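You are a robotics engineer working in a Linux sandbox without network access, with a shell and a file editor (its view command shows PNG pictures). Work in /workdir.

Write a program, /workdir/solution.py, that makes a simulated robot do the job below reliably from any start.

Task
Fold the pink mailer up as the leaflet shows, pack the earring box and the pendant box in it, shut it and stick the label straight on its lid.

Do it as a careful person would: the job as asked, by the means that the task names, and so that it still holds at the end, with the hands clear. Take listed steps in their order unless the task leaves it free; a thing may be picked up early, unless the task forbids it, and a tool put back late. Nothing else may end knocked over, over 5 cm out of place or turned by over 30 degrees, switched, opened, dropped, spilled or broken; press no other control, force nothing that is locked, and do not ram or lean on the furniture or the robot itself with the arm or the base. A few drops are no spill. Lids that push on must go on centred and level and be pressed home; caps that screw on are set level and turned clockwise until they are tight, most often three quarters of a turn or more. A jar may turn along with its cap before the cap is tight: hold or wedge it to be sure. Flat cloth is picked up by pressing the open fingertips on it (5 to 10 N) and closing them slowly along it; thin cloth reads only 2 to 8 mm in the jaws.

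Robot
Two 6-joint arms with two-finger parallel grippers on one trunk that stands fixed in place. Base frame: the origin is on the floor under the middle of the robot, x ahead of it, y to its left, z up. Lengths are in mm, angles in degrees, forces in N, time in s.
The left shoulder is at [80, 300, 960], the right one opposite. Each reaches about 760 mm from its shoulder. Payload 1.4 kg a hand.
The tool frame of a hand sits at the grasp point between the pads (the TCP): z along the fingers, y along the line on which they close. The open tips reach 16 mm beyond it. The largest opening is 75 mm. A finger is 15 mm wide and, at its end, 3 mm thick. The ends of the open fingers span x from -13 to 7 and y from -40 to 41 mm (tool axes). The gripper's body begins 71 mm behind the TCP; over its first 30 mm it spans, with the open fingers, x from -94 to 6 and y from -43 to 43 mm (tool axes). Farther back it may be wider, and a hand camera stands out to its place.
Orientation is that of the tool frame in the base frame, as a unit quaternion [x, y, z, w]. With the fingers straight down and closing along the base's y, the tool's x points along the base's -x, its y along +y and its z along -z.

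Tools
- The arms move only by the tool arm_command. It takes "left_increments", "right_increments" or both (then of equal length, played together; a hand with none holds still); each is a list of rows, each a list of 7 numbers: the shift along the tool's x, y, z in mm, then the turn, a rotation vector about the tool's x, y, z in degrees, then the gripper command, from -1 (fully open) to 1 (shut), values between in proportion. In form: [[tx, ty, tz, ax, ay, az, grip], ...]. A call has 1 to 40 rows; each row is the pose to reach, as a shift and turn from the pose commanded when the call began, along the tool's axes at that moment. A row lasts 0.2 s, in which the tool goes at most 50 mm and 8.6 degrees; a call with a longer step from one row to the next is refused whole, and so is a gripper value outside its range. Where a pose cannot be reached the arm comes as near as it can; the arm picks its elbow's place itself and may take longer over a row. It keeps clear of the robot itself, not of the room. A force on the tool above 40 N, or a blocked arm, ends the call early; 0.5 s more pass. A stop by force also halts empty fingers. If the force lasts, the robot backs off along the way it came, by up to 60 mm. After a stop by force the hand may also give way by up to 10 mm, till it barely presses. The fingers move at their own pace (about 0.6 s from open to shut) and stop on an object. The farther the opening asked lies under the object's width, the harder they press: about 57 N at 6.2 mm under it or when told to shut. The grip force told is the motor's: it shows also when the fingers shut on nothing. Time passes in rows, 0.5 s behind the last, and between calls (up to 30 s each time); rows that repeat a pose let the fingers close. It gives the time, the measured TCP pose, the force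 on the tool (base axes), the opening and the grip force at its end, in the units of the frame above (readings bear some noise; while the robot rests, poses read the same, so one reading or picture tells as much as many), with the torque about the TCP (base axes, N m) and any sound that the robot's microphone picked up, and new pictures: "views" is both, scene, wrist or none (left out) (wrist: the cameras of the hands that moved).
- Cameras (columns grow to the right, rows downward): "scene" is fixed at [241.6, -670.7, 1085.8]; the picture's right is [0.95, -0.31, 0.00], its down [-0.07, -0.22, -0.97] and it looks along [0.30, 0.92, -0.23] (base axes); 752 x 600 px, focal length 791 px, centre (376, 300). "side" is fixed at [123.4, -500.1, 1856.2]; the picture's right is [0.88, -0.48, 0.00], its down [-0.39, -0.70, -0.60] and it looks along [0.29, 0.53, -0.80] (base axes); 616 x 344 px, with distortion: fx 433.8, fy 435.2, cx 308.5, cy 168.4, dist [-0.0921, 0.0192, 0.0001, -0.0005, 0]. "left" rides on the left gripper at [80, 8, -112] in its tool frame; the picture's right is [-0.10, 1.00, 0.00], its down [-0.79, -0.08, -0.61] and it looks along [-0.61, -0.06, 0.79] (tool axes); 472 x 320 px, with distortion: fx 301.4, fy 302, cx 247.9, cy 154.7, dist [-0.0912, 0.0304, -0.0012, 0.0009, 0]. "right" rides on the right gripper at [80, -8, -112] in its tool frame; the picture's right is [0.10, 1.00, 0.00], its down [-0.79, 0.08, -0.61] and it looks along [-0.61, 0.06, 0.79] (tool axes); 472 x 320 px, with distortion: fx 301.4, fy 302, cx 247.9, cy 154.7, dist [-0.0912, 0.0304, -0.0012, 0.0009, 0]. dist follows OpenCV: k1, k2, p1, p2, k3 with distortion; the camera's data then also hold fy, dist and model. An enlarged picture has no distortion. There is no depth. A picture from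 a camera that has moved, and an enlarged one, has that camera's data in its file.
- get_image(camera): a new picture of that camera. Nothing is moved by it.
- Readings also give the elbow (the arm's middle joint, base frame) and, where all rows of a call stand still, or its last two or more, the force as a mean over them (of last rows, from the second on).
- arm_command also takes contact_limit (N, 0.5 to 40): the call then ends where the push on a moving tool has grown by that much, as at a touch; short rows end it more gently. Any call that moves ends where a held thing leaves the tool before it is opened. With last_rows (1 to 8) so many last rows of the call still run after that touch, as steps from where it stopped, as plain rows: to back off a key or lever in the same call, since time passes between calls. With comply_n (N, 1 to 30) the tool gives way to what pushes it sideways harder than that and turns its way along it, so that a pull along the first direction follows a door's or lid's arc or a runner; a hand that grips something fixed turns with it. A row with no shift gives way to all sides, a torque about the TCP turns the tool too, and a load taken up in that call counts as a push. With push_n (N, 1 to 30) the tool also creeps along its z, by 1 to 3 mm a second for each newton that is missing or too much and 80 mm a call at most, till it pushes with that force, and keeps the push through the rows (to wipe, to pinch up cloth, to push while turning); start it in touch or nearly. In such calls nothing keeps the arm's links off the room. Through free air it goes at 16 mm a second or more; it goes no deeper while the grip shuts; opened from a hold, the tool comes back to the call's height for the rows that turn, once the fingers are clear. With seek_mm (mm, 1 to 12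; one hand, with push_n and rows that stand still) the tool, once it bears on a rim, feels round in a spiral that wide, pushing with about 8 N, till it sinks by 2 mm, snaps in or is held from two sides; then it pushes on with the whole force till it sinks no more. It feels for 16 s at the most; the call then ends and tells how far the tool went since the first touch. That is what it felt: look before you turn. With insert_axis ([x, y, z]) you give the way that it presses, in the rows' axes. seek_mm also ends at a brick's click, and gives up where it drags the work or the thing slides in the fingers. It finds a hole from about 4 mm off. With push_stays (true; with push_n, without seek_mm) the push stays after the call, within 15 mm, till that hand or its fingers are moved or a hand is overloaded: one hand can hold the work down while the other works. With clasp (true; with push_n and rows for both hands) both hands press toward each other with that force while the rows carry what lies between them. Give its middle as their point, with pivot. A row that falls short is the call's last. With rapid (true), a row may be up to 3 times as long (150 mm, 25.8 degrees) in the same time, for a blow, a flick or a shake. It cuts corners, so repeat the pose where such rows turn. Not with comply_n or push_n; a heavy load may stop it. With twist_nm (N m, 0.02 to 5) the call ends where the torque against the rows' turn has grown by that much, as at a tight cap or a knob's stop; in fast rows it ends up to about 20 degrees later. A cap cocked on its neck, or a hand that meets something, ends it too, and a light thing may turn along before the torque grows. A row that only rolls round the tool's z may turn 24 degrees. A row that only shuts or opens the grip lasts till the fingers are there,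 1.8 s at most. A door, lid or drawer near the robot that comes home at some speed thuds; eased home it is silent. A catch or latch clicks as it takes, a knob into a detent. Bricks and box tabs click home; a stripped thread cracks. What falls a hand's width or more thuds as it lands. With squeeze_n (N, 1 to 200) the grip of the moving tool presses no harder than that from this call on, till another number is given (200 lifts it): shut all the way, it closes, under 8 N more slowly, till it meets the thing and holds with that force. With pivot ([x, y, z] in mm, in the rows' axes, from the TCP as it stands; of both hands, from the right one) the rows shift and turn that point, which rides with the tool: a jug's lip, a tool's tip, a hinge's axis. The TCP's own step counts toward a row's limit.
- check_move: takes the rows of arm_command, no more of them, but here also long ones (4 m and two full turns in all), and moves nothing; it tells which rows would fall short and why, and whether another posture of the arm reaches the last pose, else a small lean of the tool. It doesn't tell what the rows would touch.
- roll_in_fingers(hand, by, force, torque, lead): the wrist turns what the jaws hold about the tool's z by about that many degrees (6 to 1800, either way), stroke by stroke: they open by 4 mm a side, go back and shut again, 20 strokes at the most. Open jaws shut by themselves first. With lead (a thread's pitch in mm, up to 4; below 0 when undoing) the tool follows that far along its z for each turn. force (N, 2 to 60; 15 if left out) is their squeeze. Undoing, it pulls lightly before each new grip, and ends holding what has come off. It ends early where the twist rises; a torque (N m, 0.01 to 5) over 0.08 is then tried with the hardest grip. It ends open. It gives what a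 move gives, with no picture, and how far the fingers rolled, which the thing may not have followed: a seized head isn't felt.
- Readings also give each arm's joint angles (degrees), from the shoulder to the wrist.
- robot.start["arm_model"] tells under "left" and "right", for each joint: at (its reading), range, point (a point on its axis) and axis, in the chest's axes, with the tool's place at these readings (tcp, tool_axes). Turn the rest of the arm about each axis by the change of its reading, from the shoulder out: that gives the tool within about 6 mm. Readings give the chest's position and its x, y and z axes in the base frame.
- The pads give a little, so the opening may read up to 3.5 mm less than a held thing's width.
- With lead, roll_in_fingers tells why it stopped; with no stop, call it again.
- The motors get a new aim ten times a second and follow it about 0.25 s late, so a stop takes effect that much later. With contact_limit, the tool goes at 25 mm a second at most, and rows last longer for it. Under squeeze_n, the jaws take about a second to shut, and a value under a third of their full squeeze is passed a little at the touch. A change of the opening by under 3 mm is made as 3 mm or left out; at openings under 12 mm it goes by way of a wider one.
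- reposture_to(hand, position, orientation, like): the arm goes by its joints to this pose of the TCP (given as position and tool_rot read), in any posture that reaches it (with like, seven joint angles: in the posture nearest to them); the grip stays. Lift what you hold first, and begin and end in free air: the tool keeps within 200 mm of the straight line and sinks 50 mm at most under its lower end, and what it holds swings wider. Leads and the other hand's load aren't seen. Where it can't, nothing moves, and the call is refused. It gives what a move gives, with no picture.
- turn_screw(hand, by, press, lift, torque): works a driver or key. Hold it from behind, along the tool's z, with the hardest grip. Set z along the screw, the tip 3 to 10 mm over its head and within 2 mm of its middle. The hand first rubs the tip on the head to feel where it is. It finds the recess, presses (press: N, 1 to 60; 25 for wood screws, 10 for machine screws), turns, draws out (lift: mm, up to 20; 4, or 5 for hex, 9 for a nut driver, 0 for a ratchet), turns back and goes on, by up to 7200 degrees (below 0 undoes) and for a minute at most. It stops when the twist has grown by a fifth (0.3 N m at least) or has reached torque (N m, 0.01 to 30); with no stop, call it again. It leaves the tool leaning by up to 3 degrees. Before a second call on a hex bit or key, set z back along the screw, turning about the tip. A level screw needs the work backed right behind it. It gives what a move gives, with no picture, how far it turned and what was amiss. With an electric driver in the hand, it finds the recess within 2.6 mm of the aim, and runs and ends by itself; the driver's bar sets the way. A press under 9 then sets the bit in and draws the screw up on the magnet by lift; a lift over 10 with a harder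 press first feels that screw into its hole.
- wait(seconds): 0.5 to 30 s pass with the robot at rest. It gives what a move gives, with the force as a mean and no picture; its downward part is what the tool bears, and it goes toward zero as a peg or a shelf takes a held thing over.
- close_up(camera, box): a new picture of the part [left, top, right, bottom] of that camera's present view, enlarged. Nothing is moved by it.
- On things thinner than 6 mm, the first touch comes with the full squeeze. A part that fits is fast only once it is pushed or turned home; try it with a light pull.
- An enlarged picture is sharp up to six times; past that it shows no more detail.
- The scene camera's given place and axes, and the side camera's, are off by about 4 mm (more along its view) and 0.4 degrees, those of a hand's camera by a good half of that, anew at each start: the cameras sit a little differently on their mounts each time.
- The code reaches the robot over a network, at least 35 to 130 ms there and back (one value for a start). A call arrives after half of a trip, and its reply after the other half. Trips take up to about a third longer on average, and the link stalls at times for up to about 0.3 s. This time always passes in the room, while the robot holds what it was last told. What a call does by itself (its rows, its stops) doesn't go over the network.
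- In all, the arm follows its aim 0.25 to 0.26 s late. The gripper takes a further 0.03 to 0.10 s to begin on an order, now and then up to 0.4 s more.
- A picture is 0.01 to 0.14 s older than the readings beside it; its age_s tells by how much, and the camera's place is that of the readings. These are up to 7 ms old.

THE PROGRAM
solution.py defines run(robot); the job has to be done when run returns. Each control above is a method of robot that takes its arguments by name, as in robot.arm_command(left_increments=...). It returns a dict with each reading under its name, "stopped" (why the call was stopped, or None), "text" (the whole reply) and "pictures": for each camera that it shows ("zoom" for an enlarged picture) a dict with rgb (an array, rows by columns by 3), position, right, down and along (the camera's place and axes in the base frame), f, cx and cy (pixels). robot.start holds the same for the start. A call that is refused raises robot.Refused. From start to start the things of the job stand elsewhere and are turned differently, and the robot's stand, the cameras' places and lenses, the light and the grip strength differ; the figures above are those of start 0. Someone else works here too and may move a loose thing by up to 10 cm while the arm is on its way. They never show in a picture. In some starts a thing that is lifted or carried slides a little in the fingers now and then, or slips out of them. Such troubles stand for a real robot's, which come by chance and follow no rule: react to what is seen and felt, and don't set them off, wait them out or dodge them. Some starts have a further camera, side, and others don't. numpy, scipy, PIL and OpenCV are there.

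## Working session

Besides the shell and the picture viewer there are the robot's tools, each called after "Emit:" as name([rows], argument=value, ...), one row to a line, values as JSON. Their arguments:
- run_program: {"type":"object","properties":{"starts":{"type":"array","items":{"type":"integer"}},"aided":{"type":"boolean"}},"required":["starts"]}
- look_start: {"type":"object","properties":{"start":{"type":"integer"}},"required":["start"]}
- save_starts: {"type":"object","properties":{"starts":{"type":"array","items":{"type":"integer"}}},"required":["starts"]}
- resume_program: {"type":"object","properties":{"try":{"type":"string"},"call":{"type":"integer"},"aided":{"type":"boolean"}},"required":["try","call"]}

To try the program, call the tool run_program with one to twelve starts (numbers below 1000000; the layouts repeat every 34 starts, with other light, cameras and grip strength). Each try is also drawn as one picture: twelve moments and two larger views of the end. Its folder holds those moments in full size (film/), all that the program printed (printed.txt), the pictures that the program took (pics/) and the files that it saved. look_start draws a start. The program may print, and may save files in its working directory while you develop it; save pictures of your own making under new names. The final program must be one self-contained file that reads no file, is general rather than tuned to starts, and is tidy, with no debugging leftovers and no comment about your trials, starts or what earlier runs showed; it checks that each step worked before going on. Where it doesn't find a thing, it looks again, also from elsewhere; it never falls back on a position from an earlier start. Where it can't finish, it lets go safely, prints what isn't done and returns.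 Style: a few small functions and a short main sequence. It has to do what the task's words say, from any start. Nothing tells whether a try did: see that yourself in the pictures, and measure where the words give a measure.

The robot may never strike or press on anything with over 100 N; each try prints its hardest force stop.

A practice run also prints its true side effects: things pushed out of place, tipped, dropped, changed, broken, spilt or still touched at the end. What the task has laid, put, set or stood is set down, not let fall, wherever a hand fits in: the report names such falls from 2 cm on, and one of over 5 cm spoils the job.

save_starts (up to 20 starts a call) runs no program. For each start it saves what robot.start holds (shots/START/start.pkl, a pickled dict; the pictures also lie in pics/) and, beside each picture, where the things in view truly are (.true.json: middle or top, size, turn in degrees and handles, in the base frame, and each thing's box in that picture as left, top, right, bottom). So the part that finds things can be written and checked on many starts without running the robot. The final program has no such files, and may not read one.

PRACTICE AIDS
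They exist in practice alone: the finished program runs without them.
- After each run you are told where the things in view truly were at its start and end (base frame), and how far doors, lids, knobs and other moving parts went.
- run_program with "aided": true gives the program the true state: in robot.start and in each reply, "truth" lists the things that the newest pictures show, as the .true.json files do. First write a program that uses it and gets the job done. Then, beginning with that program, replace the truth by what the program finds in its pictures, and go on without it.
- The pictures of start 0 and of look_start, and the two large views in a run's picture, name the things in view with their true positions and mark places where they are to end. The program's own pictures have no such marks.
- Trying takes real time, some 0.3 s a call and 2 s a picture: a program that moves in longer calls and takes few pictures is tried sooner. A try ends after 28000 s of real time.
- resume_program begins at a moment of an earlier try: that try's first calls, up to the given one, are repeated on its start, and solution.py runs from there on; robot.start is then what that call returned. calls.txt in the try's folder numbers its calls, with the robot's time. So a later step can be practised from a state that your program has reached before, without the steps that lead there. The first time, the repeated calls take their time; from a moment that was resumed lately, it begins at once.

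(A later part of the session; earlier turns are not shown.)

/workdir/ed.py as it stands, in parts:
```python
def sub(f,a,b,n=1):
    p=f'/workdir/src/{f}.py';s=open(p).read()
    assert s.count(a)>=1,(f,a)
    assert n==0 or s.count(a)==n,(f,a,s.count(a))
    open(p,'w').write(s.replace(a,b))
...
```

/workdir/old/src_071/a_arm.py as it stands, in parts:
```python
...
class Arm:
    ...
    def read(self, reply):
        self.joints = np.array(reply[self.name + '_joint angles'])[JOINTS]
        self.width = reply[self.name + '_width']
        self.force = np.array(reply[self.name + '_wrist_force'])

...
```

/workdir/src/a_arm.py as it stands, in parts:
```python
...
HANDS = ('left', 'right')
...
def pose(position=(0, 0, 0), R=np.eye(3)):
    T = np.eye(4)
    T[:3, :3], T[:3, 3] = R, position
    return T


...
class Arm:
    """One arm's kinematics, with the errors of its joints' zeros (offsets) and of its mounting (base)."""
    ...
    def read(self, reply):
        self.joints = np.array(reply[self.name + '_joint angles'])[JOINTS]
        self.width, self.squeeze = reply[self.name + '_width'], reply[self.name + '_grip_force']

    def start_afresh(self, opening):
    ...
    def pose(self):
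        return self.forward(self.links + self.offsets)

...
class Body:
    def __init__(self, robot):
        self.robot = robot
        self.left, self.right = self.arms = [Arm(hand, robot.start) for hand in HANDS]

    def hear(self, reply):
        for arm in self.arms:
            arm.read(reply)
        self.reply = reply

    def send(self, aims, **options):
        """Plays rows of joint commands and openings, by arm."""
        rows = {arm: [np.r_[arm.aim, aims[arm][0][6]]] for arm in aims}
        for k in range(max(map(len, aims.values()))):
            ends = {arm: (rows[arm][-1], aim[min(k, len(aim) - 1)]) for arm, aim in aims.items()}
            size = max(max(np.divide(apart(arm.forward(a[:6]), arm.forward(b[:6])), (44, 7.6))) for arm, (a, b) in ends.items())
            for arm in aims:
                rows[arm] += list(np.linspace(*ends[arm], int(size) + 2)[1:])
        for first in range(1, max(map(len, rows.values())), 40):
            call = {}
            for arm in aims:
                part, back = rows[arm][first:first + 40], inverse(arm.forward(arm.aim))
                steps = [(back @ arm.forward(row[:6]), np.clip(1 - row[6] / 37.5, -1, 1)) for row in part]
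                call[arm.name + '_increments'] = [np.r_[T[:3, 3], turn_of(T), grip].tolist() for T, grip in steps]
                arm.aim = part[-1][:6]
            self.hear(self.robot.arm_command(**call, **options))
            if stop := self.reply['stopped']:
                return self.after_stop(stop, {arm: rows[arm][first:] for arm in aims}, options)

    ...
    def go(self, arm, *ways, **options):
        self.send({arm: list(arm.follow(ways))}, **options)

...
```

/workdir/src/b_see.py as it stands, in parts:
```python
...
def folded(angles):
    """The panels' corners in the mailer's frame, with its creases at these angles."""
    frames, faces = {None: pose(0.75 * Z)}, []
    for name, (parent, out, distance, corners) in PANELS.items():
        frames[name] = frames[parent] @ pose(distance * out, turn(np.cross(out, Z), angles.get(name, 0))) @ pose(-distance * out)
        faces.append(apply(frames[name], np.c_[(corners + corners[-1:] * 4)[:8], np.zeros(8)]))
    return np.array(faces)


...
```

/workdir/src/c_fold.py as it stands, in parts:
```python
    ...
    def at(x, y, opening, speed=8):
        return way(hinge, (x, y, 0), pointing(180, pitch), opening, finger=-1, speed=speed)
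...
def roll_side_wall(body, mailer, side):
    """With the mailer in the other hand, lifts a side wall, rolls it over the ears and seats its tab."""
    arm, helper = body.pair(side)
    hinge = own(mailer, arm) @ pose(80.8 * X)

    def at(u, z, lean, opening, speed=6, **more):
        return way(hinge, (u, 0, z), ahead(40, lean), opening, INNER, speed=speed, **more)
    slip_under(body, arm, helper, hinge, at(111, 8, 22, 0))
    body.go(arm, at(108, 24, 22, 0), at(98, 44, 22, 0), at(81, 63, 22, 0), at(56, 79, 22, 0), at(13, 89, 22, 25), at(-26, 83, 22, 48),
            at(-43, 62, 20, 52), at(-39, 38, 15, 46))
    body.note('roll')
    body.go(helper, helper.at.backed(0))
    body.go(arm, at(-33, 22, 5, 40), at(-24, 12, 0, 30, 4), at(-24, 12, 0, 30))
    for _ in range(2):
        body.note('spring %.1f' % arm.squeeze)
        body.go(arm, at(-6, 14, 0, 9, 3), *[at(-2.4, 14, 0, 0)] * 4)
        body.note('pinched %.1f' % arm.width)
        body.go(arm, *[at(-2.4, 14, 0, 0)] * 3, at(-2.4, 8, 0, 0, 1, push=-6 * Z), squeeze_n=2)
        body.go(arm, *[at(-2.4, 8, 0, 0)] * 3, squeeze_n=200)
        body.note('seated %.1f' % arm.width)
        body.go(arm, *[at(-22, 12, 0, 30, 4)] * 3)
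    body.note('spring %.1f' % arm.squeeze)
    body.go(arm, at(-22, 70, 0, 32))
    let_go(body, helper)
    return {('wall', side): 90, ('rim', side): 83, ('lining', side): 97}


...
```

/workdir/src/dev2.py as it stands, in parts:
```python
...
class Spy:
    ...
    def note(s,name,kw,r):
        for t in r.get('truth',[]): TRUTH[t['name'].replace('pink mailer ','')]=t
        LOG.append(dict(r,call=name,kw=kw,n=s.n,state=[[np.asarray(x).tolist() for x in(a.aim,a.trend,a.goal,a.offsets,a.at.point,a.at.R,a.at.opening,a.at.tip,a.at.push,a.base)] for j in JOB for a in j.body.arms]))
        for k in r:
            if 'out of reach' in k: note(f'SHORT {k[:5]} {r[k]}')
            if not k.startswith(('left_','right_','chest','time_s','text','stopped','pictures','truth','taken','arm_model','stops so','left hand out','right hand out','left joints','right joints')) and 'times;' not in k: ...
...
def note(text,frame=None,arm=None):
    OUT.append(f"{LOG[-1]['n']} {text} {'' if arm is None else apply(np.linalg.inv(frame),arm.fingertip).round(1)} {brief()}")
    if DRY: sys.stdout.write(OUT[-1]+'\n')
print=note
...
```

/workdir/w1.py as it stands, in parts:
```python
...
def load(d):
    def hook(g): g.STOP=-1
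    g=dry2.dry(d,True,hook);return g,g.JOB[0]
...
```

```bash
cd /workdir && cat src/d_plan.py && cat src/e_job.py
```

```text
ORIGIN = lying(0, 0, 0)
FINGER_BALLS = [(x, side * y, z, r, side) for side in (1, -1) for x, y, z, r in ((1, 0, 11, 5), (-4, 3, -22, 10), (-30, 3, -25, 10))]
HAND_BALLS = np.array(FINGER_BALLS + [(x, y, -72, 27, 0) for x in (-20, -72) for y in (20, -20)]
                      + [(88, 0, -122, 16, 0), (45, 0, -124, 10, 0), (-44, 0, -125, 32, 0), (*WRIST, 33, 0)])
RADII = np.r_[HAND_BALLS[:, 3], 32, 32, 32, 38, 33]


class Rehearsal(Body):
    """Stands in for the body, and notes where an action takes each hand and which waypoints fall together."""

    def __init__(self, body, action, *arguments):
        self.left, self.right = self.arms = [copy(arm) for arm in body.arms]
        self.ways, self.busy, self.meetings = {arm: [] for arm in self.arms}, set(), []
        self.result = action(self, *arguments)

    def go(self, arm, *ways, **options):
        self.busy.add(arm)
        for arm.at in ways:
            self.ways[arm].append(arm.at)
            if len(self.busy) == 2:
                self.meetings.append([len(noted) - 1 for noted in self.ways.values()])

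    def hop(self, arm, end, height=110):
        self.go(arm, end.above(height), end)

    def park(self, arm, mailer):
        self.busy.discard(arm)

    def wait(self, *arguments):
        pass

    feel = wait
    note = wait


def shortfall(room, wanted):
    return (1 - room / wanted).clip(0) ** 2


def motions(places):
    """The motions that take a thing from the origin to places (x, y, yaw)."""
    return np.array([lying(*place, -TABLE) for place in places])


def opened(mask, shape):
    return cv2.morphologyEx(np.uint8(mask), cv2.MORPH_OPEN, np.ones(shape)) > 0


def look_up(grid, points):
    cells = np.rint((points - GRID[0, 0])[..., :grid.ndim] / CELL).astype(int)
    return grid[tuple(np.moveaxis(cells.clip(0, np.subtract(grid.shape, 1)), -1, 0))]


class Room:
    """The table's front edge and how high the things on the table stand."""

    def __init__(self, views, mailer, boxes, label):
        rough, x = share(views, 'plain') < 0.45, GRID[:, :1, 0]
        self.edge = x[(rough[:, 40:-40].mean(1, keepdims=True) > 0.7) & (x < mailer.frame[0, 3])].max(initial=0) - CELL
        rough &= (off_blank(mailer.frame, GRID) > 12) & (x > self.edge + 15)
        for thing, margin in [(box, 18) for box in boxes] + [(label, 35)]:
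            rough &= outside(thing.faces[:1] + np.multiply.outer([[0], [margin]], X), GRID) > margin
        behind_boards = np.maximum.accumulate(opened(ndimage.maximum_filter1d(rough, 5, 0, origin=2), (1, 25)), 0).cumsum(0)
        self.heights = np.max([18 * rough, 90 * opened(rough, (10, 10)), (2.2 * CELL * behind_boards).clip(0, 220),
                               66 * (outside(label.faces, GRID) < 10), 125 * (GRID[..., 0] < 168)], 0)
        self.furnish(boxes)

    def furnish(self, boxes):
        """Reckons the distance to the nearest obstacle, along the table and through the air."""
        heights = np.max([self.heights] + [22 * (outside(box.faces[:1], GRID) < 4) for box in boxes], 0)
        self.ground = CELL * signed_distance((heights > 0) & (GRID[..., 0] > self.edge) | (GRID[..., 0] < self.edge - 50)) + 4
        solid = np.arange(0, 280, CELL) < np.maximum(heights, GRID[..., 0] < self.edge)[..., None]
        self.air = CELL * np.float32(signed_distance(solid)) + 4

    def crowding(self, thing, moves):
        """How much a thing would crowd its neighbours or the table's edge after each motion; from 1 on it touches."""
        shape = thing.shape()
        points = rim_points(shape, 12) * (1, 1, 0)
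        points = points[np.unique(points // 12, axis=0, return_index=True)[1]]
        points = points[outside(shape[:1] if thing.size else shape, points * 1.03) > 0]
        rim, floor = ((moves[:, :3, :3] @ p.T + moves[:, :3, 3:]).swapaxes(1, 2) for p in (points, shape[0]))
        return shortfall(look_up(self.ground, rim).min(1), 12) + shortfall(floor[..., 0].min(1) - self.edge + 35, 50)

    def strain(self, rehearsal, moves):
        """How near an action comes, after each motion, to joint limits, obstacles and the other arm; from 1 on it fails."""
        strain, bulks, fingers = np.zeros(len(moves)), [], len(FINGER_BALLS)
        for arm, ways in rehearsal.ways.items():
            if ways:
                joints, margin = arm.solve(moves[:, None] @ np.array([w.tool for w in ways]))
                hands = np.array([apply(w.tool, HAND_BALLS[:, :3] + np.outer(HAND_BALLS[:, 4], Y) * w.opening / 2) for w in ways])
                balls = np.concatenate([hands @ moves[:, None, :3, :3].swapaxes(2, 3) + moves[:, None, None, :3, 3], arm.forearm(joints)], 2)
                strain += shortfall(margin.min(1) - 1, 5) + shortfall((look_up(self.air, balls) - RADII).min((1, 2)), 14)
                WHY.append((arm.name[0], margin.min(1), (look_up(self.air, balls) - RADII).min((1, 2))))
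                bulks.append(balls[:, :, fingers:])
        if rehearsal.meetings:
            a, b = (bulk[:, index] for bulk, index in zip(bulks, np.transpose(rehearsal.meetings)))
            squares = (a * a).sum(-1)[..., None] + (b * b).sum(-1)[..., None, :] - 2 * a @ b.swapaxes(2, 3)
            strain += shortfall((np.sqrt(squares.min(1)) - RADII[fingers:] - RADII[fingers:, None]).min((1, 2)), 30)
            WHY.append(('a', (np.sqrt(squares.min(1)) - RADII[fingers:] - RADII[fingers:, None]).min((1, 2))))
        return strain


def handles(mailer):
    """The ways to grip the mailer at the origin, as side of the hand and waypoint: by a side wall or else by a back ear."""
    def standing(name):
        return [(side, ORIGIN @ np.diag([side, 1, 1, 1])) for side in (1, -1) if mailer.angles.get((name, side), 0) > 60]
    return ([(side, on_side_wall(frame, pitch)) for side, frame in standing('lining') for pitch in (45, 33)]
            or [(side, on_back_ear(frame, 0, (22 + facing * (pitch - 20) / 3, 10), pointing(90 * facing, pitch), 46))
                for (_, frame), side, facing, pitch in product(standing('back ear'), (1, -1), (1, -1), (20, 42))])


def take(body, side, grip):
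    pinch(body, body.pair(side)[0], grip)


class Routes:
    """The places to which the mailer can be slid over the table, with changes of grip."""

    def __init__(self, body, room, mailer):
        here, self.handles = place_of(mailer.frame), handles(mailer)
        askew = round(((90 - here[2]) % 360 - 180) / 5)
        cells = np.array(list(product(range(-16, 17), range(-24, 25), range(min(0, askew - 8), max(0, askew + 8) + 1))))
        places = here + cells * (15, 15, 5)
        near = (abs(places[:, :2] - (435, 30)) < np.maximum((150, 200), abs(here[:2] - (435, 30)) + 20)).all(1)
        crowding = room.crowding(mailer, motions(places[near]))
        free = crowding < max(0.8, room.crowding(mailer, motions([here]))[0] + 0.3)
        cells, places, crowding = cells[near][free], places[near][free], crowding[free]
        moves = motions(places)
        strains = np.array([room.strain(Rehearsal(body, take, *handle), moves) for handle in self.handles])
        self.handle, node = np.nonzero(strains < 0.8)
        cells, self.places, toll = cells[node], places[node], 1 + 20 * (strains + crowding)[self.handle, node]
        a, b = cKDTree(np.c_[cells, 1.25 * np.eye(len(strains))[self.handle]]).query_pairs(1.8, output_type='ndarray').T
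        lengths = np.linalg.norm(cells[a] - cells[b], axis=1) + 12 * (self.handle[a] != self.handle[b])
        graph = sparse.csr_matrix((lengths * (toll[a] + toll[b]) / 2, (a, b)), (len(node),) * 2)
        self.costs, self.previous, _ = dijkstra(graph, False, np.flatnonzero(~cells.any(1)), return_predecessors=True, min_only=True)
        self.costs += 2 * abs(cells[:, 2] - askew) + abs(self.places[:, 1]) / 12
        order = np.argsort(self.costs)
        goals = order[np.unique(node[order], return_index=True)[1]]
        self.goals = thinned(goals[np.isfinite(self.costs[goals]) & (abs(cells[goals, 2] - askew) <= 8)], 1200)

    def first_leg(self, goal):
        """The grip with which the route to a goal begins, and the places that it goes through in that grip."""
        route = [goal]
        while self.previous[route[0]] >= 0:
            route.insert(0, self.previous[route[0]])
        handle = self.handle[route[0]]
        return self.handles[handle], self.places[list(takewhile(lambda node: self.handle[node] == handle, route))]


WIDE_VIEWS = [((380, 270, 250), (75, 0, 0)), ((330, 400, 260), (80, 8, 0)), ((130, 400, 260), (100, 10, 0)), ((150, 265, 220), (100, -8, 0))]
NEAR_VIEWS = [((100, -100, 110), (130, 5, 70)), ((140, -140, 130), (120, 45, 85)), ((60, -260, 180), (145, 35, 80)),
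              ((130, -120, 160), (75, -5, -25)), ((150, -50, 120), (170, 5, 20)), ((300, -170, 120), (190, 45, 70)),
              ((290, -10, 110), (170, 30, -15)), ((190, -50, 110), (110, 45, -70)), ((150, 40, 110), (140, 45, -75)),
              ((130, 30, 170), (135, 15, -85)), ((150, -130, 110), (100, 20, 0))]
ROOM_FRAME = lying(0, 0, -90)
SIDES = [(1,), (-1,)]
UNMOVED = np.eye(4)[None]
TRIES = 4


@dataclass(eq=False)
class Step:
    """An action on the mailer, the variants of its arguments and what has to be fetched for it."""
    name: str
    action: callable
    variants: list
    fetch: callable = None
    in_place: bool = False
    needs: callable = any


class Job:
    def __init__(self, robot):
        self.body = Body(robot)
        self.cameras = [Camera(arm.name, arm) for arm in self.body.arms] + [Camera('scene')]
        self.mailer = Thing('pink mailer', 'pink')
        self.boxes = [Thing('pendant box', 'purple', (48, 75, 18)), Thing('earring box', 'black', (50, 50, 18))]
        self.label = Thing('label', 'white', (60, 80, 0), 62)

    def pictures(self, cameras):
        return [View(camera, self.body.robot.get_image(camera=camera.name)['pictures'][camera.name]) for camera in cameras]

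    def tour(self, frame=ROOM_FRAME, stops=WIDE_VIEWS):
        views = []
        for point, angles in stops:
            self.body.together(frame, point, pointing(*angles))
            views += self.pictures(self.cameras[:2] if views else self.cameras)
        return views

    def survey(self):
        """Finds the things and the free table, and measures the arms' errors against the flat blank."""
        views = self.tour()
        for camera in self.cameras:
            learn_camera(camera, views)
        self.mailer.spot(views)
        views += self.tour(lying(*np.clip(apply(self.mailer.frame, 50 * Y)[:2], (410, -50), (480, 50)), -90), NEAR_VIEWS)
        self.mailer.frame, explained = calibrate(views, self.mailer.frame)
        for arm in self.body.arms:
            arm.start_afresh(0)
        if explained < 0.75:
            raise Mishap('the views of the mailer do not agree')
        for thing in self.boxes + [self.label]:
            thing.spot(views)
            if not thing.fit([view for view in views if view.camera is self.cameras[thing is self.label]]):
                raise Mishap(f'the {thing.name} is not clear to see')
        self.label.frame = self.label.frame @ pose(R=turn(Z, 180 * (self.label.frame[0, 1] < 0)))
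        self.room = Room(views, self.mailer, self.boxes, self.label)

    def look(self, folds=()):
        """Parks the hands and finds the mailer and its creases anew."""
        for arm in self.body.arms:
            self.body.park(arm, self.mailer.frame)
        if not (self.mailer.follow(self.pictures(self.cameras), folds) or self.mailer.follow(self.tour(), folds)):
            raise Mishap('the mailer is not clear to see')
        compare(self)

    def look_at(self, thing, arm):
        """Finds a thing anew with a hand's camera, from nearby or else from all round."""
        place = thing.frame[:2, 3] - arm.points[0, :2]
        reach = np.clip(np.linalg.norm(place), 250, 480)
        frame = lying(*arm.points[0, :2], np.degrees(np.arctan2(place[1], place[0])))
        self.body.hop(arm, way(frame, (reach, 0, 70 + thing.height * 1.5), pointing(0, (reach - 250) / 11)))
        if not thing.follow(self.pictures([camera for camera in self.cameras if camera.arm is arm])):
            views = self.tour()
            thing.spot(views)
            raise Mishap(f'the {thing.name} was not where it had been')

    def easiest(self, action, variants):
        """The least strain of an action at a fixed place, and the first variant of its arguments that has about that."""
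        strains = np.array([self.room.strain(Rehearsal(self.body, action, *variant), UNMOVED)[0] for variant in variants])
        return strains.min(), variants[np.argmax(strains < strains.min() + 0.14)]

    def has(self, folds):
        return all(self.mailer.angles.get(crease, 0) >= angle for crease, angle in folds.items() if angle > 0)

    def open_variants(self, step):
        """The variants of a step that are still to do, each with its rehearsal."""
        rehearsals = [(variant, Rehearsal(self.body, step.action, ORIGIN, *variant)) for variant in step.variants]
        done = [bool(rehearsal.result) and self.has(rehearsal.result) for _, rehearsal in rehearsals]
        return [] if step.needs(done) else [pair for pair, is_done in zip(rehearsals, done) if not is_done]

    def strain(self, steps, places):
        moves = motions(places)
        return self.room.crowding(self.mailer, moves) + sum(
            np.min([self.room.strain(rehearsal, moves) for _, rehearsal in self.open_variants(step)] or [0], 0) for step in steps)

    def make_room(self, steps):
        """Slides the mailer, if the first steps are awkward where it lies, to where as many as possible are easy."""
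        due = steps[:1] + list(takewhile(lambda step: step.in_place, steps[1:]))
        for _ in range(5):
            here = self.strain(due, [place_of(self.mailer.frame)])[0]
            if here < 0.2:
                return
            routes = Routes(self.body, self.room, self.mailer)
            strains = self.strain(due, routes.places[routes.goals]) if len(routes.goals) else np.array([here])
            note(f'room here {here:.2f} best {strains.min():.2f} of {len(strains)}')
            if strains.min() > here - 0.15:
                return
            goals = routes.goals[strains < strains.min() + 0.05]
            for step in steps[len(due):]:
                easy = self.strain([step], routes.places[goals]) < 0.1
                if not easy.any():
                    break
                goals = goals[easy]
            self.slide(*routes.first_leg(goals[routes.costs[goals].argmin()]))

    def slide(self, handle, places):
        (arm, other), moves = self.body.pair(handle[0]), motions(places)
        note(f'slide {arm.name} {places[0].round()} {places[-1].round()}')
        self.body.hop(other, way(own(ROOM_FRAME, other), (430, 300, 200), pointing(90, 15)))
        pinch(self.body, arm, handle[1].carried(moves[0]))
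        for part in np.array_split(moves, len(moves) // 4 + 1):
            self.body.go(arm, *(handle[1].backed(1.5).carried(move, opening=0, speed=10) for move in part))
            self.mailer.frame = part[-1] @ ORIGIN
            self.body.feel(arm, 0.5, 9)
        let_go(self.body, arm)
        self.body.park(arm, self.mailer.frame)
        self.look()

    def do(self, steps):
        step = steps[0]
        if not self.open_variants(step):
            return
        if handles(self.mailer) and not step.in_place:
            self.make_room(steps)
        variants = [(self.mailer.frame, *variant) for variant, _ in self.open_variants(step)]
        strain, arguments = self.easiest(step.action, variants)
        note(f'{step.name} {strain:.2f} {[a for a in arguments if np.ndim(a) == 0]}')
        if strain > 1.5:
            raise Mishap('there is no room for it')
        if step.fetch:
            step.fetch(arguments[-1])
        folds = step.action(self.body, *arguments) or {}
        self.look(folds)
        if not self.has(folds):
            raise Mishap('the card did not stay folded')

    def best_grasp(self, box, axes):
        self.room.furnish([other for other in self.boxes if other is not box])
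        turns = range(0, 360, 90 if box.size[0] == box.size[1] else 180)
        return self.easiest(pick_box, [(box.frame @ pose(R=turn(Z, yaw + skew)), R) for R, skew in axes for yaw in turns])

    def put_aside(self, box, R):
        """Sets a box down where it is clear of the blank and can be taken with the axes R, unless it lies so already."""
        def unfitness(places):
            moves = motions(places)
            clear = np.min([off_blank(blank, moves[:, :3, 3]) for blank in blanks], 0) - max(box.size) / 2
            return self.room.strain(Rehearsal(self.body, pick_box, ORIGIN, R), moves) + self.room.crowding(box, moves) + shortfall(clear, 90)
        middle, work = pose(50 * Y), lying(max(400, self.room.edge + 130), 20, -90)
        blanks = [between(self.mailer.frame @ middle, work @ middle, t) @ inverse(middle) for t in np.linspace(0, 1, 5)]
        here = unfitness([place_of(self.best_grasp(box, [(R, 0)])[1][0])])[0]
        if here < 0.3:
            return
        self.look_at(box, self.body.left)
        strain, (source, held) = self.best_grasp(box, [(ahead(pitch, lean), skew) for lean, skew, pitch in sorted(
            product((0, 10, -10, 20, -20), (0, 14, -14, 26, -26), (20, 35, 48)), key=lambda v: abs(v[0]) + abs(v[1]) ** 2 / 24 + v[2] / 9)])
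        places = np.array(list(product(range(int(self.room.edge) + 40, 640, 20), range(140, 520, 20), range(-150, -20, 20))))
        costs = unfitness(places) + self.room.strain(Rehearsal(self.body, pick_box, ORIGIN, held), motions(places))
        costs += np.linalg.norm(places[:, :2] - source[:2, 3], axis=1) / 2000 + abs(places[:, 2] - place_of(source)[2]) / 3000
        note(f'aside {box.name} here {here:.2f} grasp {strain:.2f} best {costs.min():.2f} {places[costs.argmin()]}')
        if costs.min() < here:
            pick_box(self.body, source, held)
            box.frame = lying(*places[costs.argmin()])
            set_box_down(self.body, box.frame, held)

    def fetch_box(self, box, R):
        self.look_at(box, self.body.left)
        if self.best_grasp(box, [(R, 0)])[0] > 0.8:
            self.put_aside(box, R)
            self.look_at(box, self.body.left)
        pick_box(self.body, *self.best_grasp(box, [(R, 0)])[1])

    def peeling(self, grip):
        return self.easiest(peel_label, [(self.label.frame, grip, pitch) for pitch in (60, 66, 52, 45, 36)])

    def fetch_label(self, grip):
        peel_label(self.body, *self.peeling(grip)[1])

    def label_grips(self):
        grips = [pointing(90 + heading, 90, roll) for heading in (0, -15, 15, -30, 30) for roll in (-90, 90)]
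        strains = np.array([self.peeling(grip)[0] for grip in grips])
        return [(grip,) for grip, strain in zip(grips, strains) if strain < strains.min() + 0.15]

    def back_off(self):
        """Lets go of whatever the fingers hold and draws them out."""
        for arm in self.body.arms:
            let_go(self.body, arm, 30, 30, np.clip(arm.width + 12, 30, 75))

    def insist(self, name, action, *arguments):
        for attempt in range(TRIES):
            try:
                if attempt and action != self.survey:
                    self.back_off()
                    self.look()
                return action(*arguments)
            except Mishap as mishap:
                print(f'{name}: {mishap}')
        raise Mishap(name)


PACKING = [(pose((33 * side, 3, 4), turn(Y, -9 * side)), ahead(33)) for side in (1, -1)]


def first_step():
    return Step('crease a back ear', crease_back_ear, [
        (side, pitch, across, facing, heading, *hold) for hold, pitch, heading, facing, across, side
        in product(((36, 42), (104, 49)), (22, 32, 42), (25, -20, 70, -65, 110, -110, -140), (1, -1), (1, -1), (1, -1))])


def plan_steps(job):
    flat_side = [(-1 if job.has({('back ear', 1): 90}) else 1,)]
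    return [Step('stand the front wall up', crease_front_wall, flat_side),
            *[Step('fold a front ear in', fold_front_ear, [side]) for side in SIDES],
            Step('crease the other back ear', crease_other_back_ear, flat_side),
            Step('stand the back wall up and roll a side wall', raise_back_wall, SIDES[::-1]),
            Step('roll the other side wall', roll_other_wall, SIDES, needs=all),
            *[Step(f'pack the {box.name}', put_box_in, [place], partial(job.fetch_box, box)) for box, place in zip(job.boxes, PACKING)],
            *[Step('fold a lid wing', fold_wing, [side]) for side in SIDES],
            Step('fold the tuck flap', bend_tuck, SIDES[::-1]),
            Step('shut the lid', shut_lid, SIDES),
            Step('stick the label on', stick_label, job.label_grips(), job.fetch_label, in_place=True)]


def clear_table(job):
    for box, (_, R) in zip(job.boxes, PACKING):
        job.insist(f'put the {box.name} aside', job.put_aside, box, R)
    job.room.furnish(job.boxes)
    job.look()
    job.insist('crease a back ear', job.do, [first_step()])
```

```bash
cd /workdir && cat src/dev2.py && cat build.py && cat ed.py && cat tr.py && cat dry2.py && ls && ls runs | tail -15
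```

```text
import pickle,base64,zlib,time,sys
np.set_printoptions(precision=2,suppress=True,linewidth=200)
LOG=[];TRUTH={};WHY=[];JOB=[];CHECK={};GAUGE=[];LAST={};DRY=False;OUT=[]
class Spy:
    def __init__(s,r):
        s.r=r;s.start=r.start;s.Refused=r.Refused;s.n=CALL0;s.note('start',{},r.start)
    def note(s,name,kw,r):
        for t in r.get('truth',[]): TRUTH[t['name'].replace('pink mailer ','')]=t
        LOG.append(dict(r,call=name,kw=kw,n=s.n,state=[[np.asarray(x).tolist() for x in(a.aim,a.trend,a.goal,a.offsets,a.at.point,a.at.R,a.at.opening,a.at.tip,a.at.push,a.base)] for j in JOB for a in j.body.arms]))
        for k in r:
            if 'out of reach' in k: note(f'SHORT {k[:5]} {r[k]}')
            if not k.startswith(('left_','right_','chest','time_s','text','stopped','pictures','truth','taken','arm_model','stops so','left hand out','right hand out','left joints','right joints')) and 'times;' not in k: note(f'!! {k} {r[k]}')
    def __getattr__(s,name):
        def f(**kw):
            r=getattr(s.r,name)(**kw);s.n+=1;s.note(name,kw,r);return r
        return f
SHORT={'front wall':('F','front'),'back wall':('B','back'),'lid':('Lid','lid'),'tuck flap':('Tk','tuck')}
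for w,sd in(('left',-1),('right',1)):
    for a,b,c in(('front ear','FE','front ear'),('back ear','BE','back ear'),('outer wall','O','wall'),('wall top','T','rim'),('inner wall','I','lining'),('lid wing','W','wing')): SHORT[f'{w} {a}']=(w[0]+b,(c,sd))
def true_frame(n='pink mailer'):
    m=TRUTH[n];F=lying(*m['centre'][:2],m['yaw']);return GAUGE[0]@F if GAUGE else F
def brief():
    now={s:f"{TRUTH[n]['now']:.0f}" for n,(s,_) in SHORT.items() if n in TRUTH and abs(TRUTH[n]['now']-float(LAST.get(s,0)))>2.5}
    if 'pink mailer' in TRUTH and GAUGE and (p:=place_of(true_frame())) is not None and abs(p-LAST.get('p',0)).max()>2.5: LAST['p']=p;now['M']='%.0f,%.0f,%.0f'%tuple(p)
    LAST.update(now);return ' '.join(k+v for k,v in now.items())
def note(text,frame=None,arm=None):
    OUT.append(f"{LOG[-1]['n']} {text} {'' if arm is None else apply(np.linalg.inv(frame),arm.fingertip).round(1)} {brief()}")
    if DRY: sys.stdout.write(OUT[-1]+'\n')
print=note
Body.note=lambda s,*a:DRY or note(*a)
def compare(job):
    if DRY: return
    if 'pink mailer' not in TRUTH: return note(f"at {place_of(job.mailer.frame).round()} "+' '.join(f"{s}{job.mailer.seen[c]:.0f}" for s,c in SHORT.values() if c in job.mailer.seen))
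    e=place_of(inverse(true_frame())@job.mailer.frame)
    note(f"err {e.round(1)} "+' '.join(f"{s}~{job.mailer.seen.get(c,0):.0f}/{TRUTH[n]['now']:.0f}" for n,(s,c) in SHORT.items() if n in TRUTH and abs(job.mailer.seen.get(c,0)-TRUTH[n]['now'])>7))
def unreachable(arm,end,joints,miss):
    if 'unreach' not in OUT[-1]: note(f'unreachable {arm.name} {end.point.round()} {joints.round()} {miss:.0f}')
def state(job):
    return dict(cams=[(c.error,c.grey,c.gripper) for c in job.cameras],things=[(t.frame,dict(t.angles)) for t in[job.mailer,job.label]+job.boxes],room=(job.room.edge,np.uint8(job.room.heights)),gauge=list(GAUGE))
def restore(job,s):
    for a,x in zip(job.body.arms,s['arms']):
        x=[np.array(v) for v in x];a.aim,a.trend,a.goal,a.offsets=x[:4];a.at=Way(x[4],x[5],float(x[6]),x[7],x[8]);a.base=x[9]
    for c,x in zip(job.cameras,s['cams']): c.error,c.grey,c.gripper=x
    for t,x in zip([job.mailer,job.label]+job.boxes,s['things']): t.frame,t.angles=x
    job.room=Room.__new__(Room);job.room.edge,job.room.heights=s['room'];job.room.furnish(job.boxes);GAUGE[:]=s['gauge']
def run(robot):
    robot=Spy(robot);job=Job(robot);JOB[:]=[job];k=-1;note('go')
    try:
        if STATE:
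            s=pickle.loads(zlib.decompress(base64.b64decode(STATE)));restore(job,s);k=s['step']
        else:
            job.insist('survey',job.survey)
            if 'pink mailer' in TRUTH: GAUGE[:]=[job.mailer.frame@inverse(true_frame())]
        if k<0 and STOP>=0: CHECK[robot.n]=dict(state(job),step=-1);clear_table(job);k=0
        if 'trial' in globals() or STOP<0: return STOP<0 or trial(job)
        steps=plan_steps(job)
        for k in range(k,min(STOP,len(steps))):
            CHECK[robot.n]=dict(state(job),step=k);WHY.clear();job.insist(steps[k].name,job.do,steps[k:])
        note('DONE')
    except Mishap as m: note(f'GAVE UP {m}')
    finally:
        if not DRY:
            pickle.dump(LOG,open('log.pkl','wb'));pickle.dump(CHECK,open('check.pkl','wb'));open('notes.txt','w').write('\n'.join(OUT)+'\n');sys.stdout.write(OUT[-1]+'\n')
import sys,pickle,glob,zlib,base64
def source(at=None,stop=99,extra=''):
    st='';call=0
    if at:
        d,call=at.split(':');call=int(call);d=glob.glob(f'runs/{d}*')[0] if '_' not in d else 'runs/'+d
        C=pickle.load(open(d+'/check.pkl','rb'));s=C[max(k for k in C if k<=call)];s['arms']=[l for l in pickle.load(open(d+'/log.pkl','rb')) if l['n']==call][0]['state']
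        st=base64.b64encode(zlib.compress(pickle.dumps(s))).decode()
    return ''.join(open(f'src/{f}.py').read() for f in('a_arm','b_see','c_fold','d_plan','e_job','dev2'))+f'STATE={st!r};CALL0={call};STOP={stop}\n'+extra
if __name__=='__main__':
    a=dict(x.split('=',1) for x in sys.argv[1:]);s=source(a.get('at'),int(a.get('stop',99)),a.get('x','')+'\n'+(open(a['f']).read() if 'f' in a else ''));compile(s,'s','exec');open('solution.py','w').write(s)
def sub(f,a,b,n=1):
    p=f'/workdir/src/{f}.py';s=open(p).read()
    assert s.count(a)>=1,(f,a)
    assert n==0 or s.count(a)==n,(f,a,s.count(a))
    open(p,'w').write(s.replace(a,b))
import re
def fn(f,name,new):
    """replace a top-level def/class or method by name"""
    p=f'/workdir/src/{f}.py';L=open(p).read().split('\n')
    i=[k for k,l in enumerate(L) if re.match(r'\s*(def|class) '+name+r'\b',l)];assert len(i)==1,(name,i);i=i[0]
    ind=len(L[i])-len(L[i].lstrip());j=i+1
    while j<len(L) and (not L[j].strip() or len(L[j])-len(L[j].lstrip())>ind): j+=1
    if new:
        while not L[j-1].strip(): j-=1
    L[i:j]=new.strip('\n').split('\n') if new else [];open(p,'w').write('\n'.join(L))
"""python tr.py RUN from to : fingertips in the true mailer frame per call"""
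import sys,pickle,types,glob,numpy as np,build
def module():
    mod=types.ModuleType('sol');sys.modules['sol']=mod;exec(compile(build.source(),'solution.py','exec'),mod.__dict__);return mod
def replay(d,g=None):
    g=g or module();L=pickle.load(open(f'runs/{d}/log.pkl','rb'));C=pickle.load(open(f'runs/{d}/check.pkl','rb'))
    job=g.Job(types.SimpleNamespace(start=dict(pickle.load(open('shots/9/start.pkl','rb')),**L[0])));g.LOG.append({'n':0})
    for l in L[1:]:
        for t in l.get('truth',[]): g.TRUTH[t['name'].replace('pink mailer ','')]=t
        k=[k for k in C if k<=l['n']]
        if 'left_joint angles' in l: job.body.hear(l)
        if k: g.restore(job,dict(C[max(k)],arms=l['state']));yield g,job,l
if __name__=='__main__':
    for g,job,l in replay(sys.argv[1]):
        b=g.brief()
        if int(sys.argv[2])<=l['n']<=int(sys.argv[3]):
            F=g.inverse(g.true_frame(*sys.argv[4:]))
            print(l['n'],l['call'][:3],*[f"{a.name[0]}{g.apply(F,a.fingertip).round(1)} want{g.apply(F,a.at.point).round(0)} w{a.width} g{l[a.name+'_grip_force']} f{(F[:3,:3]@l[a.name+'_wrist_force']).round(0)}" for a in job.body.arms if a.name+'_increments' in l['kw']],b,l.get('stopped') or '')
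"""python dry2.py RUN_startN ... : survey from the run's pictures, then the whole job with an ideal world"""
import sys,pickle,time,traceback,types,numpy as np,cv2,build,shape
def dry(d,quiet=False,hook=None):
    mod=types.ModuleType('sol');sys.modules['sol']=mod;G=mod.__dict__;exec(compile(build.source(),'solution.py','exec'),G);G['DRY']=True;g=mod
    L=pickle.load(open(f'runs/{d}/log.pkl','rb'));[L[0].pop(k,0) for k in('truth','call','kw','n','state')]
    class Fake:
        start=L[0];Refused=RuntimeError
        def __getattr__(s,n): return lambda **k:dict(L[0])
    it=iter(L[1:]);old=d.startswith('071')
    def tour(job,frame=None,stops=g.WIDE_VIEWS):
        V=[];n=2*(12 if old and frame is not None else len(stops))+1
        while len(V)<n:
            l=next(it)
            for a,st in zip(job.body.arms,l['state']):
                a.aim=np.array(st[0])
                if 'left_joint angles' in l: a.read(l)
            V+=[g.View(c,l['pictures'][c.name]) for c in job.cameras if c.name in l.get('pictures',{})]
        return V
    W={};aim_for=g.Arm.aim_for
    def hooked(a,q,row):
        r=aim_for(a,q,row);job=g.JOB[0];a.S=[shape.spheres(a,q,row.opening)];b=a.base;a.base=np.eye(4);a.S.append(shape.spheres(a,r[:6],row.opening));a.base=b
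        f=sys._getframe();names=[]
        while f:
            if f.f_code.co_filename=='solution.py' and f.f_code.co_name not in('run','go','follow','insist','do'): names.insert(0,f.f_code.co_name)
            f=f.f_back
        o=job.body.pair(a.side)[1];S=a.S[0];body=S[shape.NF:]
        key=(job.mailer.frame.tobytes(),str(job.mailer.angles))
        if W.get('key')!=key: W['key']=key;P=g.rim_points(job.mailer.faces,10);W['P']=P[P[:,2]>750]
        v=[shape.gap(a.S[i][shape.NF::2],o.S[i][::2]) if hasattr(o,'S') else 999 for i in(0,1)]+[(g.look_up(job.room.air,S[:-24,:3])-S[:-24,3]).min(),(body[:,2]-body[:,3]).min()-740,min((q-a.offsets-a.low).min(),(a.high-q+a.offsets).min())]
        B=S if names[-1]=='hop' else body
        v.append(shape.gap(B,np.c_[W['P'],0*W['P'][:,0]]) if len(W['P']) and not {'raise_back_wall','shut_lid','stick_label'}&set(names) and names[-1]!='slide' and names[0]!='look' else 999)
        k=a.name[0]+':'+'/'.join(names);W[k]=np.minimum(W.get(k,999),v);return r
    def send(b,aims,**k):
        for a in aims: a.aim=aims[a][-1][:6];a.joints=a.goal-a.offsets;a.width=a.at.opening
    def follow(t,views,folds=()): t.angles.update(folds);return True
    if not quiet: g.Arm.aim_for=hooked
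    g.Job.tour=tour;g.Job.pictures=lambda *a:[];g.Body.send=send;g.Body.hear=g.Body.feel=lambda *a:0;g.Thing.follow=follow
    note=g.note;g.note=lambda t,*a:t.startswith(('fit','spot','calib')) or ' 0.0' in t[-22:] and not t.startswith(('room','aside')) or note(t,*a)
    if hook: hook(g)
    t=time.time();g.run(Fake());print(d,'edge',g.JOB[0].room.edge,'%.0fs'%(time.time()-t))
    for k,v in W.items():
        bad=':' in k and [f'{n} {x:.0f}' for n,x,m in zip(('arms','armsCmd','obst','table','joint','card'),v,(18,12,5,12,1,6)) if x<m]
        if bad: print('TIGHT',k,*bad)
    return g
if __name__=='__main__':
    for d in sys.argv[1:]:
        if d!='-q': dry(d,'-q' in sys.argv)
build.py
cal0.py
cal1.py
cal2.py
col.py
dry.py
dry2.py
e10.py
e11.py
e12.py
e13.py
e14.py
e15.py
e16.py
e17.py
e8.py
e9.py
ed.py
err.py
g1.py
geo.py
geo0.py
hand.py
last.sh
lay.py
lg.py
mk.sh
mont.py
old
opt1.py
opt2.py
opt3.py
ov.py
pics
rect.py
rooms.py
runs
shape.py
shots
solution.py
src
start0
state.py
summ.py
t1.py
t2.py
t3.py
t4.py
t5.py
tips.py
tr.py
tucksim.py
v
w1.py
w2.py
w3.py
w4.py
w5.py
x1.py
071_start29
071_start6
071_start8
071_start9
072_start9
073_start9
074_start9
075_start9
076_start9
077_start9
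078_start9
079_start9
080_start9
081_start9
082_start9
```

```bash
cd /workdir && cat runs/082_start9/notes.txt; cat runs/082_start9/printed.txt | tail -5; ls runs/082_start9; cat runs/079_start9/notes.txt | head -60
```

```text
141 go  F90 lFE91 lBE95 rFE91
141 room here 0.99 best 0.02 of 747  M415,20,-78
141 slide left [416.  20. -79.] [416. -40. -74.]  
154 fit pink 511 28  lBE88 rBE91 M416,-41,-73
154 err [-1.3 -0.9 -0.3] lFE~112/91 rFE~104/91  
154 stand the back wall up and roll a side wall 0.02 [-1]  
164 back up  B87 lBE91 M412,-40,-70
168 under [114.8   1.7   5.5] lO9 lT5 lI5
169 roll  lO90 lT100 lI11
171 spring 0.0  lI48 M411,-44,-70
172 pinched 5.8  lT71 lI109
173 !! heard click  lT91 lI90
174 seated 5.8  
175 spring 0.1  
176 pinched 5.8  
178 seated 5.8  
179 spring 0.1  
187 fit pink 466 5  M414,-41,-71
187 err [ 0.9 -0.6 -0.4] lFE~112/89 lBE~97/89 rFE~105/91  
187 roll the other side wall 0.01 [1]  
193 under [112.9   2.1   7.3] rO9 rT5 rI5
194 roll  rO88 rT96 rI19 M413,-38,-70
196 spring 0.7  rT100 rI51
197 pinched 6.2  rT72 rI108
198 !! heard click  rT89 rI92
199 seated 5.6  
200 spring 0.1  
201 pinched 5.6  M414,-41,-71
203 seated 5.6  
204 spring 0.1  
212 fit pink 505 25  lT88
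212 err [-0.2  0.6 -1. ] lFE~112/89 lBE~97/90 rFE~101/89 rT~116/87 rI~67/92  
212 roll the other side wall: the card did not stay folded  
221 fit pink 465 1  
221 err [ 0.1 -0.4 -0.9] lFE~112/89 lBE~97/90 rFE~101/89 rI~67/92  
221 roll the other side wall 0.01 [1]  
227 under [110.3  -0.3   7. ] 
228 roll  
230 spring 0.1  
231 pinched 5.6  
233 seated 5.6  
234 spring 0.1  
235 pinched 5.6  
237 seated 5.5  
238 spring 0.1  
246 fit pink 480 0  
246 err [ 0.8 -0.3 -0.5] lFE~112/89 lBE~97/90 rFE~101/89 rI~67/92  
246 roll the other side wall: the card did not stay folded  
246 GAVE UP roll the other side wall  
246 GAVE UP roll the other side wall  
calls.txt
check.pkl
film
film.png
log.pkl
notes.txt
pics
printed.txt
solution.py
77 go  
77 stand the front wall up 0.03 [-1]  M397,16,-74
79 held 0.8 [76.8 39.3  2.4] rBE90
83 under [53.5 -1.5  4.7] F5 rBE96 rO5 rW3 M402,17,-76
85 flat [-45.9  -0.1  13.9] F159 lFE-56 rFE-56 rBE91 rO0 M405,21,-79
95 fit pink 538 63  F95 lFE-42 rFE-42
95 err [-0.3  1.1 -0.2] F~85/95 lFE~0/-42 rFE~0/-42 rBE~99/91  
95 fold a front ear in 0.00 [1]  
100 flat 5.2  F90 rFE172 M408,22,-77
109 fit pink 522 36  rFE91
109 err [-0.2  0.4 -0.3] lFE~0/-42 rFE~99/91  
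109 fold a front ear in 0.00 [-1]  
114 flat 5.0  lFE172 M412,22,-77
123 fit pink 522 12  lFE91
123 err [ 0.   0.4 -0.8] lFE~110/91 rFE~101/91  
123 crease the other back ear 0.00 [-1]  
129 under [43.5  1.3  3.5] lBE20 M416,21,-77
131 flat [-33.3  -4.4   5.4] lBE172
141 fit pink 534 5  lBE95
141 err [-0.2  0.6 -0.3] lFE~112/91 rFE~101/91  
141 room here 0.82 best 0.00 of 747  
141 slide right [416.  20. -79.] [416.   5. -84.]  
153 fit pink 538 25  rBE88 M416,12,-83
153 err [ 0.9  0.1 -0.1] lFE~109/91 rFE~105/91  
153 stand the back wall up and roll a side wall 0.00 [-1]  
156 back up  B46 lBE90 M412,11,-84
162 back up  B91 rBE91 M410,13,-81
166 under [113.2   3.9   9. ] lO11 lT7 lI6 M414,10,-81
167 roll  lO90 lT16 lI93 lW-3
171 pinched 8.9  B55 lT41 lI128 M428,-6,-81
180 fit pink 89 437  B60 lT54 M281,193,-121
180 fit pink 371 584  
193 fit pink 935 1231  F87 B64 lI125 M206,75,-99
193 fit pink 852 1166  
193 stand the back wall up and roll a side wall: the mailer is not clear to see  
194 unreachable left [242. 150. 983.] [30. 13. 90. 86. 86. 20.] -1  B60 lBE87 lO86 lT33 lI93 M172,110,-120
202 fit pink 390 517  B50 lBE77 lO49 lT30 lI72 M213,138,-123
202 fit pink 420 337  
215 fit pink 646 397  lW2
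215 fit pink 722 479  
215 stand the back wall up and roll a side wall: the mailer is not clear to see  
215 GAVE UP stand the back wall up and roll a side wall  
```

```bash
cd /workdir && python - <<'E'
from ed import *
sub('a_arm',"""        self.left, self.right = self.arms = [Arm(hand, robot.start) for hand in HANDS]
""","""        self.left, self.right = self.arms = [Arm(hand, robot.start) for hand in HANDS]
        self.clicks = 0
""")
sub('a_arm',"""        self.reply = reply
""","""        self.clicks += 'click' in reply.get('heard', '')
        return reply['stopped']
""")
sub('a_arm',"""            self.hear(self.robot.arm_command(**call, **options))
            if stop := self.reply['stopped']:
""","""            if stop := self.hear(self.robot.arm_command(**call, **options)):
""")
sub('a_arm',"""        self.width, self.squeeze = reply[self.name + '_width'], reply[self.name + '_grip_force']
""","""        self.width = reply[self.name + '_width']
""")
sub('c_fold',"""    for _ in range(2):
        body.note('spring %.1f' % arm.squeeze)
""","""    clicks = body.clicks
    for _ in range(3):
""")
sub('c_fold',"""        body.go(arm, *[at(-22, 12, 0, 30, 4)] * 3)
    body.note('spring %.1f' % arm.squeeze)
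""","""        body.go(arm, *[at(-22, 12, 0, 30, 4)] * 3)
        if body.clicks > clicks:
            break
""")
sub('c_fold',"{('wall', side): 90, ('rim', side): 83, ('lining', side): 97}","{('wall', side): 90, ('lining', side): 90}")
sub('d_plan',"""        self.ways, self.busy, self.meetings = {arm: [] for arm in self.arms}, set(), []
""","""        self.ways, self.busy, self.meetings, self.clicks = {arm: [] for arm in self.arms}, set(), [], 0
""")
sub('b_see','''with its creases at these angles."""
    frames, faces = {None: pose(0.75 * Z)}, []
''','''with its creases at these angles. A wall's rim turns as far as the wall."""
    frames, faces = {None: pose(0.75 * Z)}, []
    angles = {**angles, **{('rim', side): angles.get(('wall', side), 0) for side in (1, -1)}}
''')
E
grep -n "reply" src/*.py | grep -v "a_arm\|dev0\|dev1\|base0"; python - <<'E'
import pickle
L=pickle.load(open('/workdir/runs/082_start9/log.pkl','rb'))
for l in L:
    if 'heard' in l: print(repr(l['heard']), l['call'])
print([l for l in L if l['call']=='wait'][:1])
E
python build.py at=082_start9:187 x="TRIES=2"
```

```text
'click' arm_command
'click' arm_command
[]
```

Emit:
resume_program(try="082_start9", call=187, aided=true)

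```text
start 9: the program ran to its end; ended at 920 s after 201 calls; force stops 0; side effects: none; picture: runs/083_start9/film.png
truly, at the start (base frame, mm): pink mailer middle [398.0, 17.0, 741.0], turned -76.0 degrees; earring box middle [448.0, 272.0, 749.0], turned 8.0 degrees; pink mailer inside top [402.0, 18.0, 742.0], turned -76.0 degrees; pendant box middle [369.0, 354.0, 749.0], turned 118.0 degrees; label middle [578.0, -217.0, 802.0], turned -81.0 degrees; black clay slug middle [435.0, -420.0, 747.0], turned -90.0 degrees; white clay slug middle [435.0, -485.0, 747.0], turned -90.0 degrees; pink mailer left inner wall middle [355.0, 183.0, 741.0], turned to -0.0 degrees (shut 90.0, open 0.0); pink mailer left front ear middle [297.0, 95.0, 741.0], turned to -0.0 degrees (shut 90.0, open 0.0); pink mailer left wall top middle [363.0, 154.0, 741.0], turned to -0.0 degrees (shut 90.0, open 0.0); pink mailer left outer wall middle [370.0, 124.0, 741.0], turned to -0.0 degrees (shut 90.0, open 0.0); purple clay slug middle [505.0, -425.0, 747.0], turned -90.0 degrees; pink clay slug middle [505.0, -490.0, 747.0], turned -90.0 degrees; pink mailer left back ear middle [449.0, 134.0, 741.0], turned to 0.0 degrees (shut 90.0, open 0.0); pink mailer front wall middle [321.0, -3.0, 741.0], turned to 0.0 degrees (shut 90.0, open 0.0); daisy clay bead middle [435.0, 370.0, 748.0], turned -90.0 degrees
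truly, at the end (base frame, mm): pink mailer middle [392.0, 7.0, 741.0], turned -90.0 degrees; earring box middle [391.0, 43.0, 751.0], turned -4.0 degrees; pendant box middle [392.0, -24.0, 751.0], turned 91.0 degrees; label middle [578.0, -217.0, 802.0], turned -81.0 degrees; pink mailer left lid wing middle [387.0, 80.0, 810.0], turned to 88.9 degrees (shut 90.0, open 0.0); pink mailer right lid wing middle [388.0, -66.0, 810.0], turned to 88.9 degrees (shut 90.0, open 0.0); pink mailer left wall top middle [392.0, 86.0, 799.0], turned to 88.4 degrees (shut 90.0, open 0.0); pink mailer right wall top middle [392.0, -72.0, 799.0], turned to 88.4 degrees (shut 90.0, open 0.0); pink mailer left front ear middle [363.0, 85.0, 768.0], turned to 89.5 degrees (shut 90.0, open 0.0); pink mailer right front ear middle [364.0, -72.0, 768.0], turned to 89.5 degrees (shut 90.0, open 0.0); pink mailer left outer wall middle [392.0, 88.0, 770.0], turned to 89.5 degrees (shut 90.0, open 0.0); pink mailer right outer wall middle [392.0, -74.0, 770.0], turned to 89.5 degrees (shut 90.0, open 0.0); pink mailer left inner wall middle [392.0, 83.0, 771.0], turned to 90.9 degrees (shut 90.0, open 0.0); pink mailer right inner wall middle [392.0, -69.0, 771.0], turned to 90.9 degrees (shut 90.0, open 0.0); daisy clay bead middle [435.0, 370.0, 748.0], turned -90.0 degrees; pink mailer left back ear middle [420.0, 86.0, 768.0], turned to 89.5 degrees (shut 90.0, open 0.0)
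truly, parts that move: pink mailer left inner wall turns from 90 (shut) to 0 (open) degrees: -0 at the start, -0 to 109.1 on the way, 90.9 at the end; pink mailer left front ear turns from 90 (shut) to 0 (open) degrees: -0 at the start, -0 to 90.8 on the way, 89.5 at the end; pink mailer left wall top turns from 90 (shut) to 0 (open) degrees: -0 at the start, -0.1 to 102 on the way, 88.4 at the end; pink mailer left outer wall turns from 90 (shut) to 0 (open) degrees: -0 at the start, -1.5 to 90.4 on the way, 89.5 at the end; pink mailer left back ear turns from 90 (shut) to 0 (open) degrees: 0 at the start, 0 to 95.1 on the way, 89.5 at the end; pink mailer front wall turns from 90 (shut) to 0 (open) degrees: 0 at the start, 0 to 91 on the way, 90.8 at the end; pink mailer right inner wall turns from 90 (shut) to 0 (open) degrees: 0.7 at the start, 0.6 to 108.2 on the way, 90.9 at the end; pink mailer right front ear turns from 90 (shut) to 0 (open) degrees: 91.3 at the start, 89.4 to 91.3 on the way, 89.5 at the end
solution.py:597: RuntimeWarning: divide by zero encountered in scalar divide
  self.angles.update({crease: angle if self.seen[crease] / angle > 0.75 else self.seen[crease] for crease, angle in folds.items()})
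388 GAVE UP shut the lid
```

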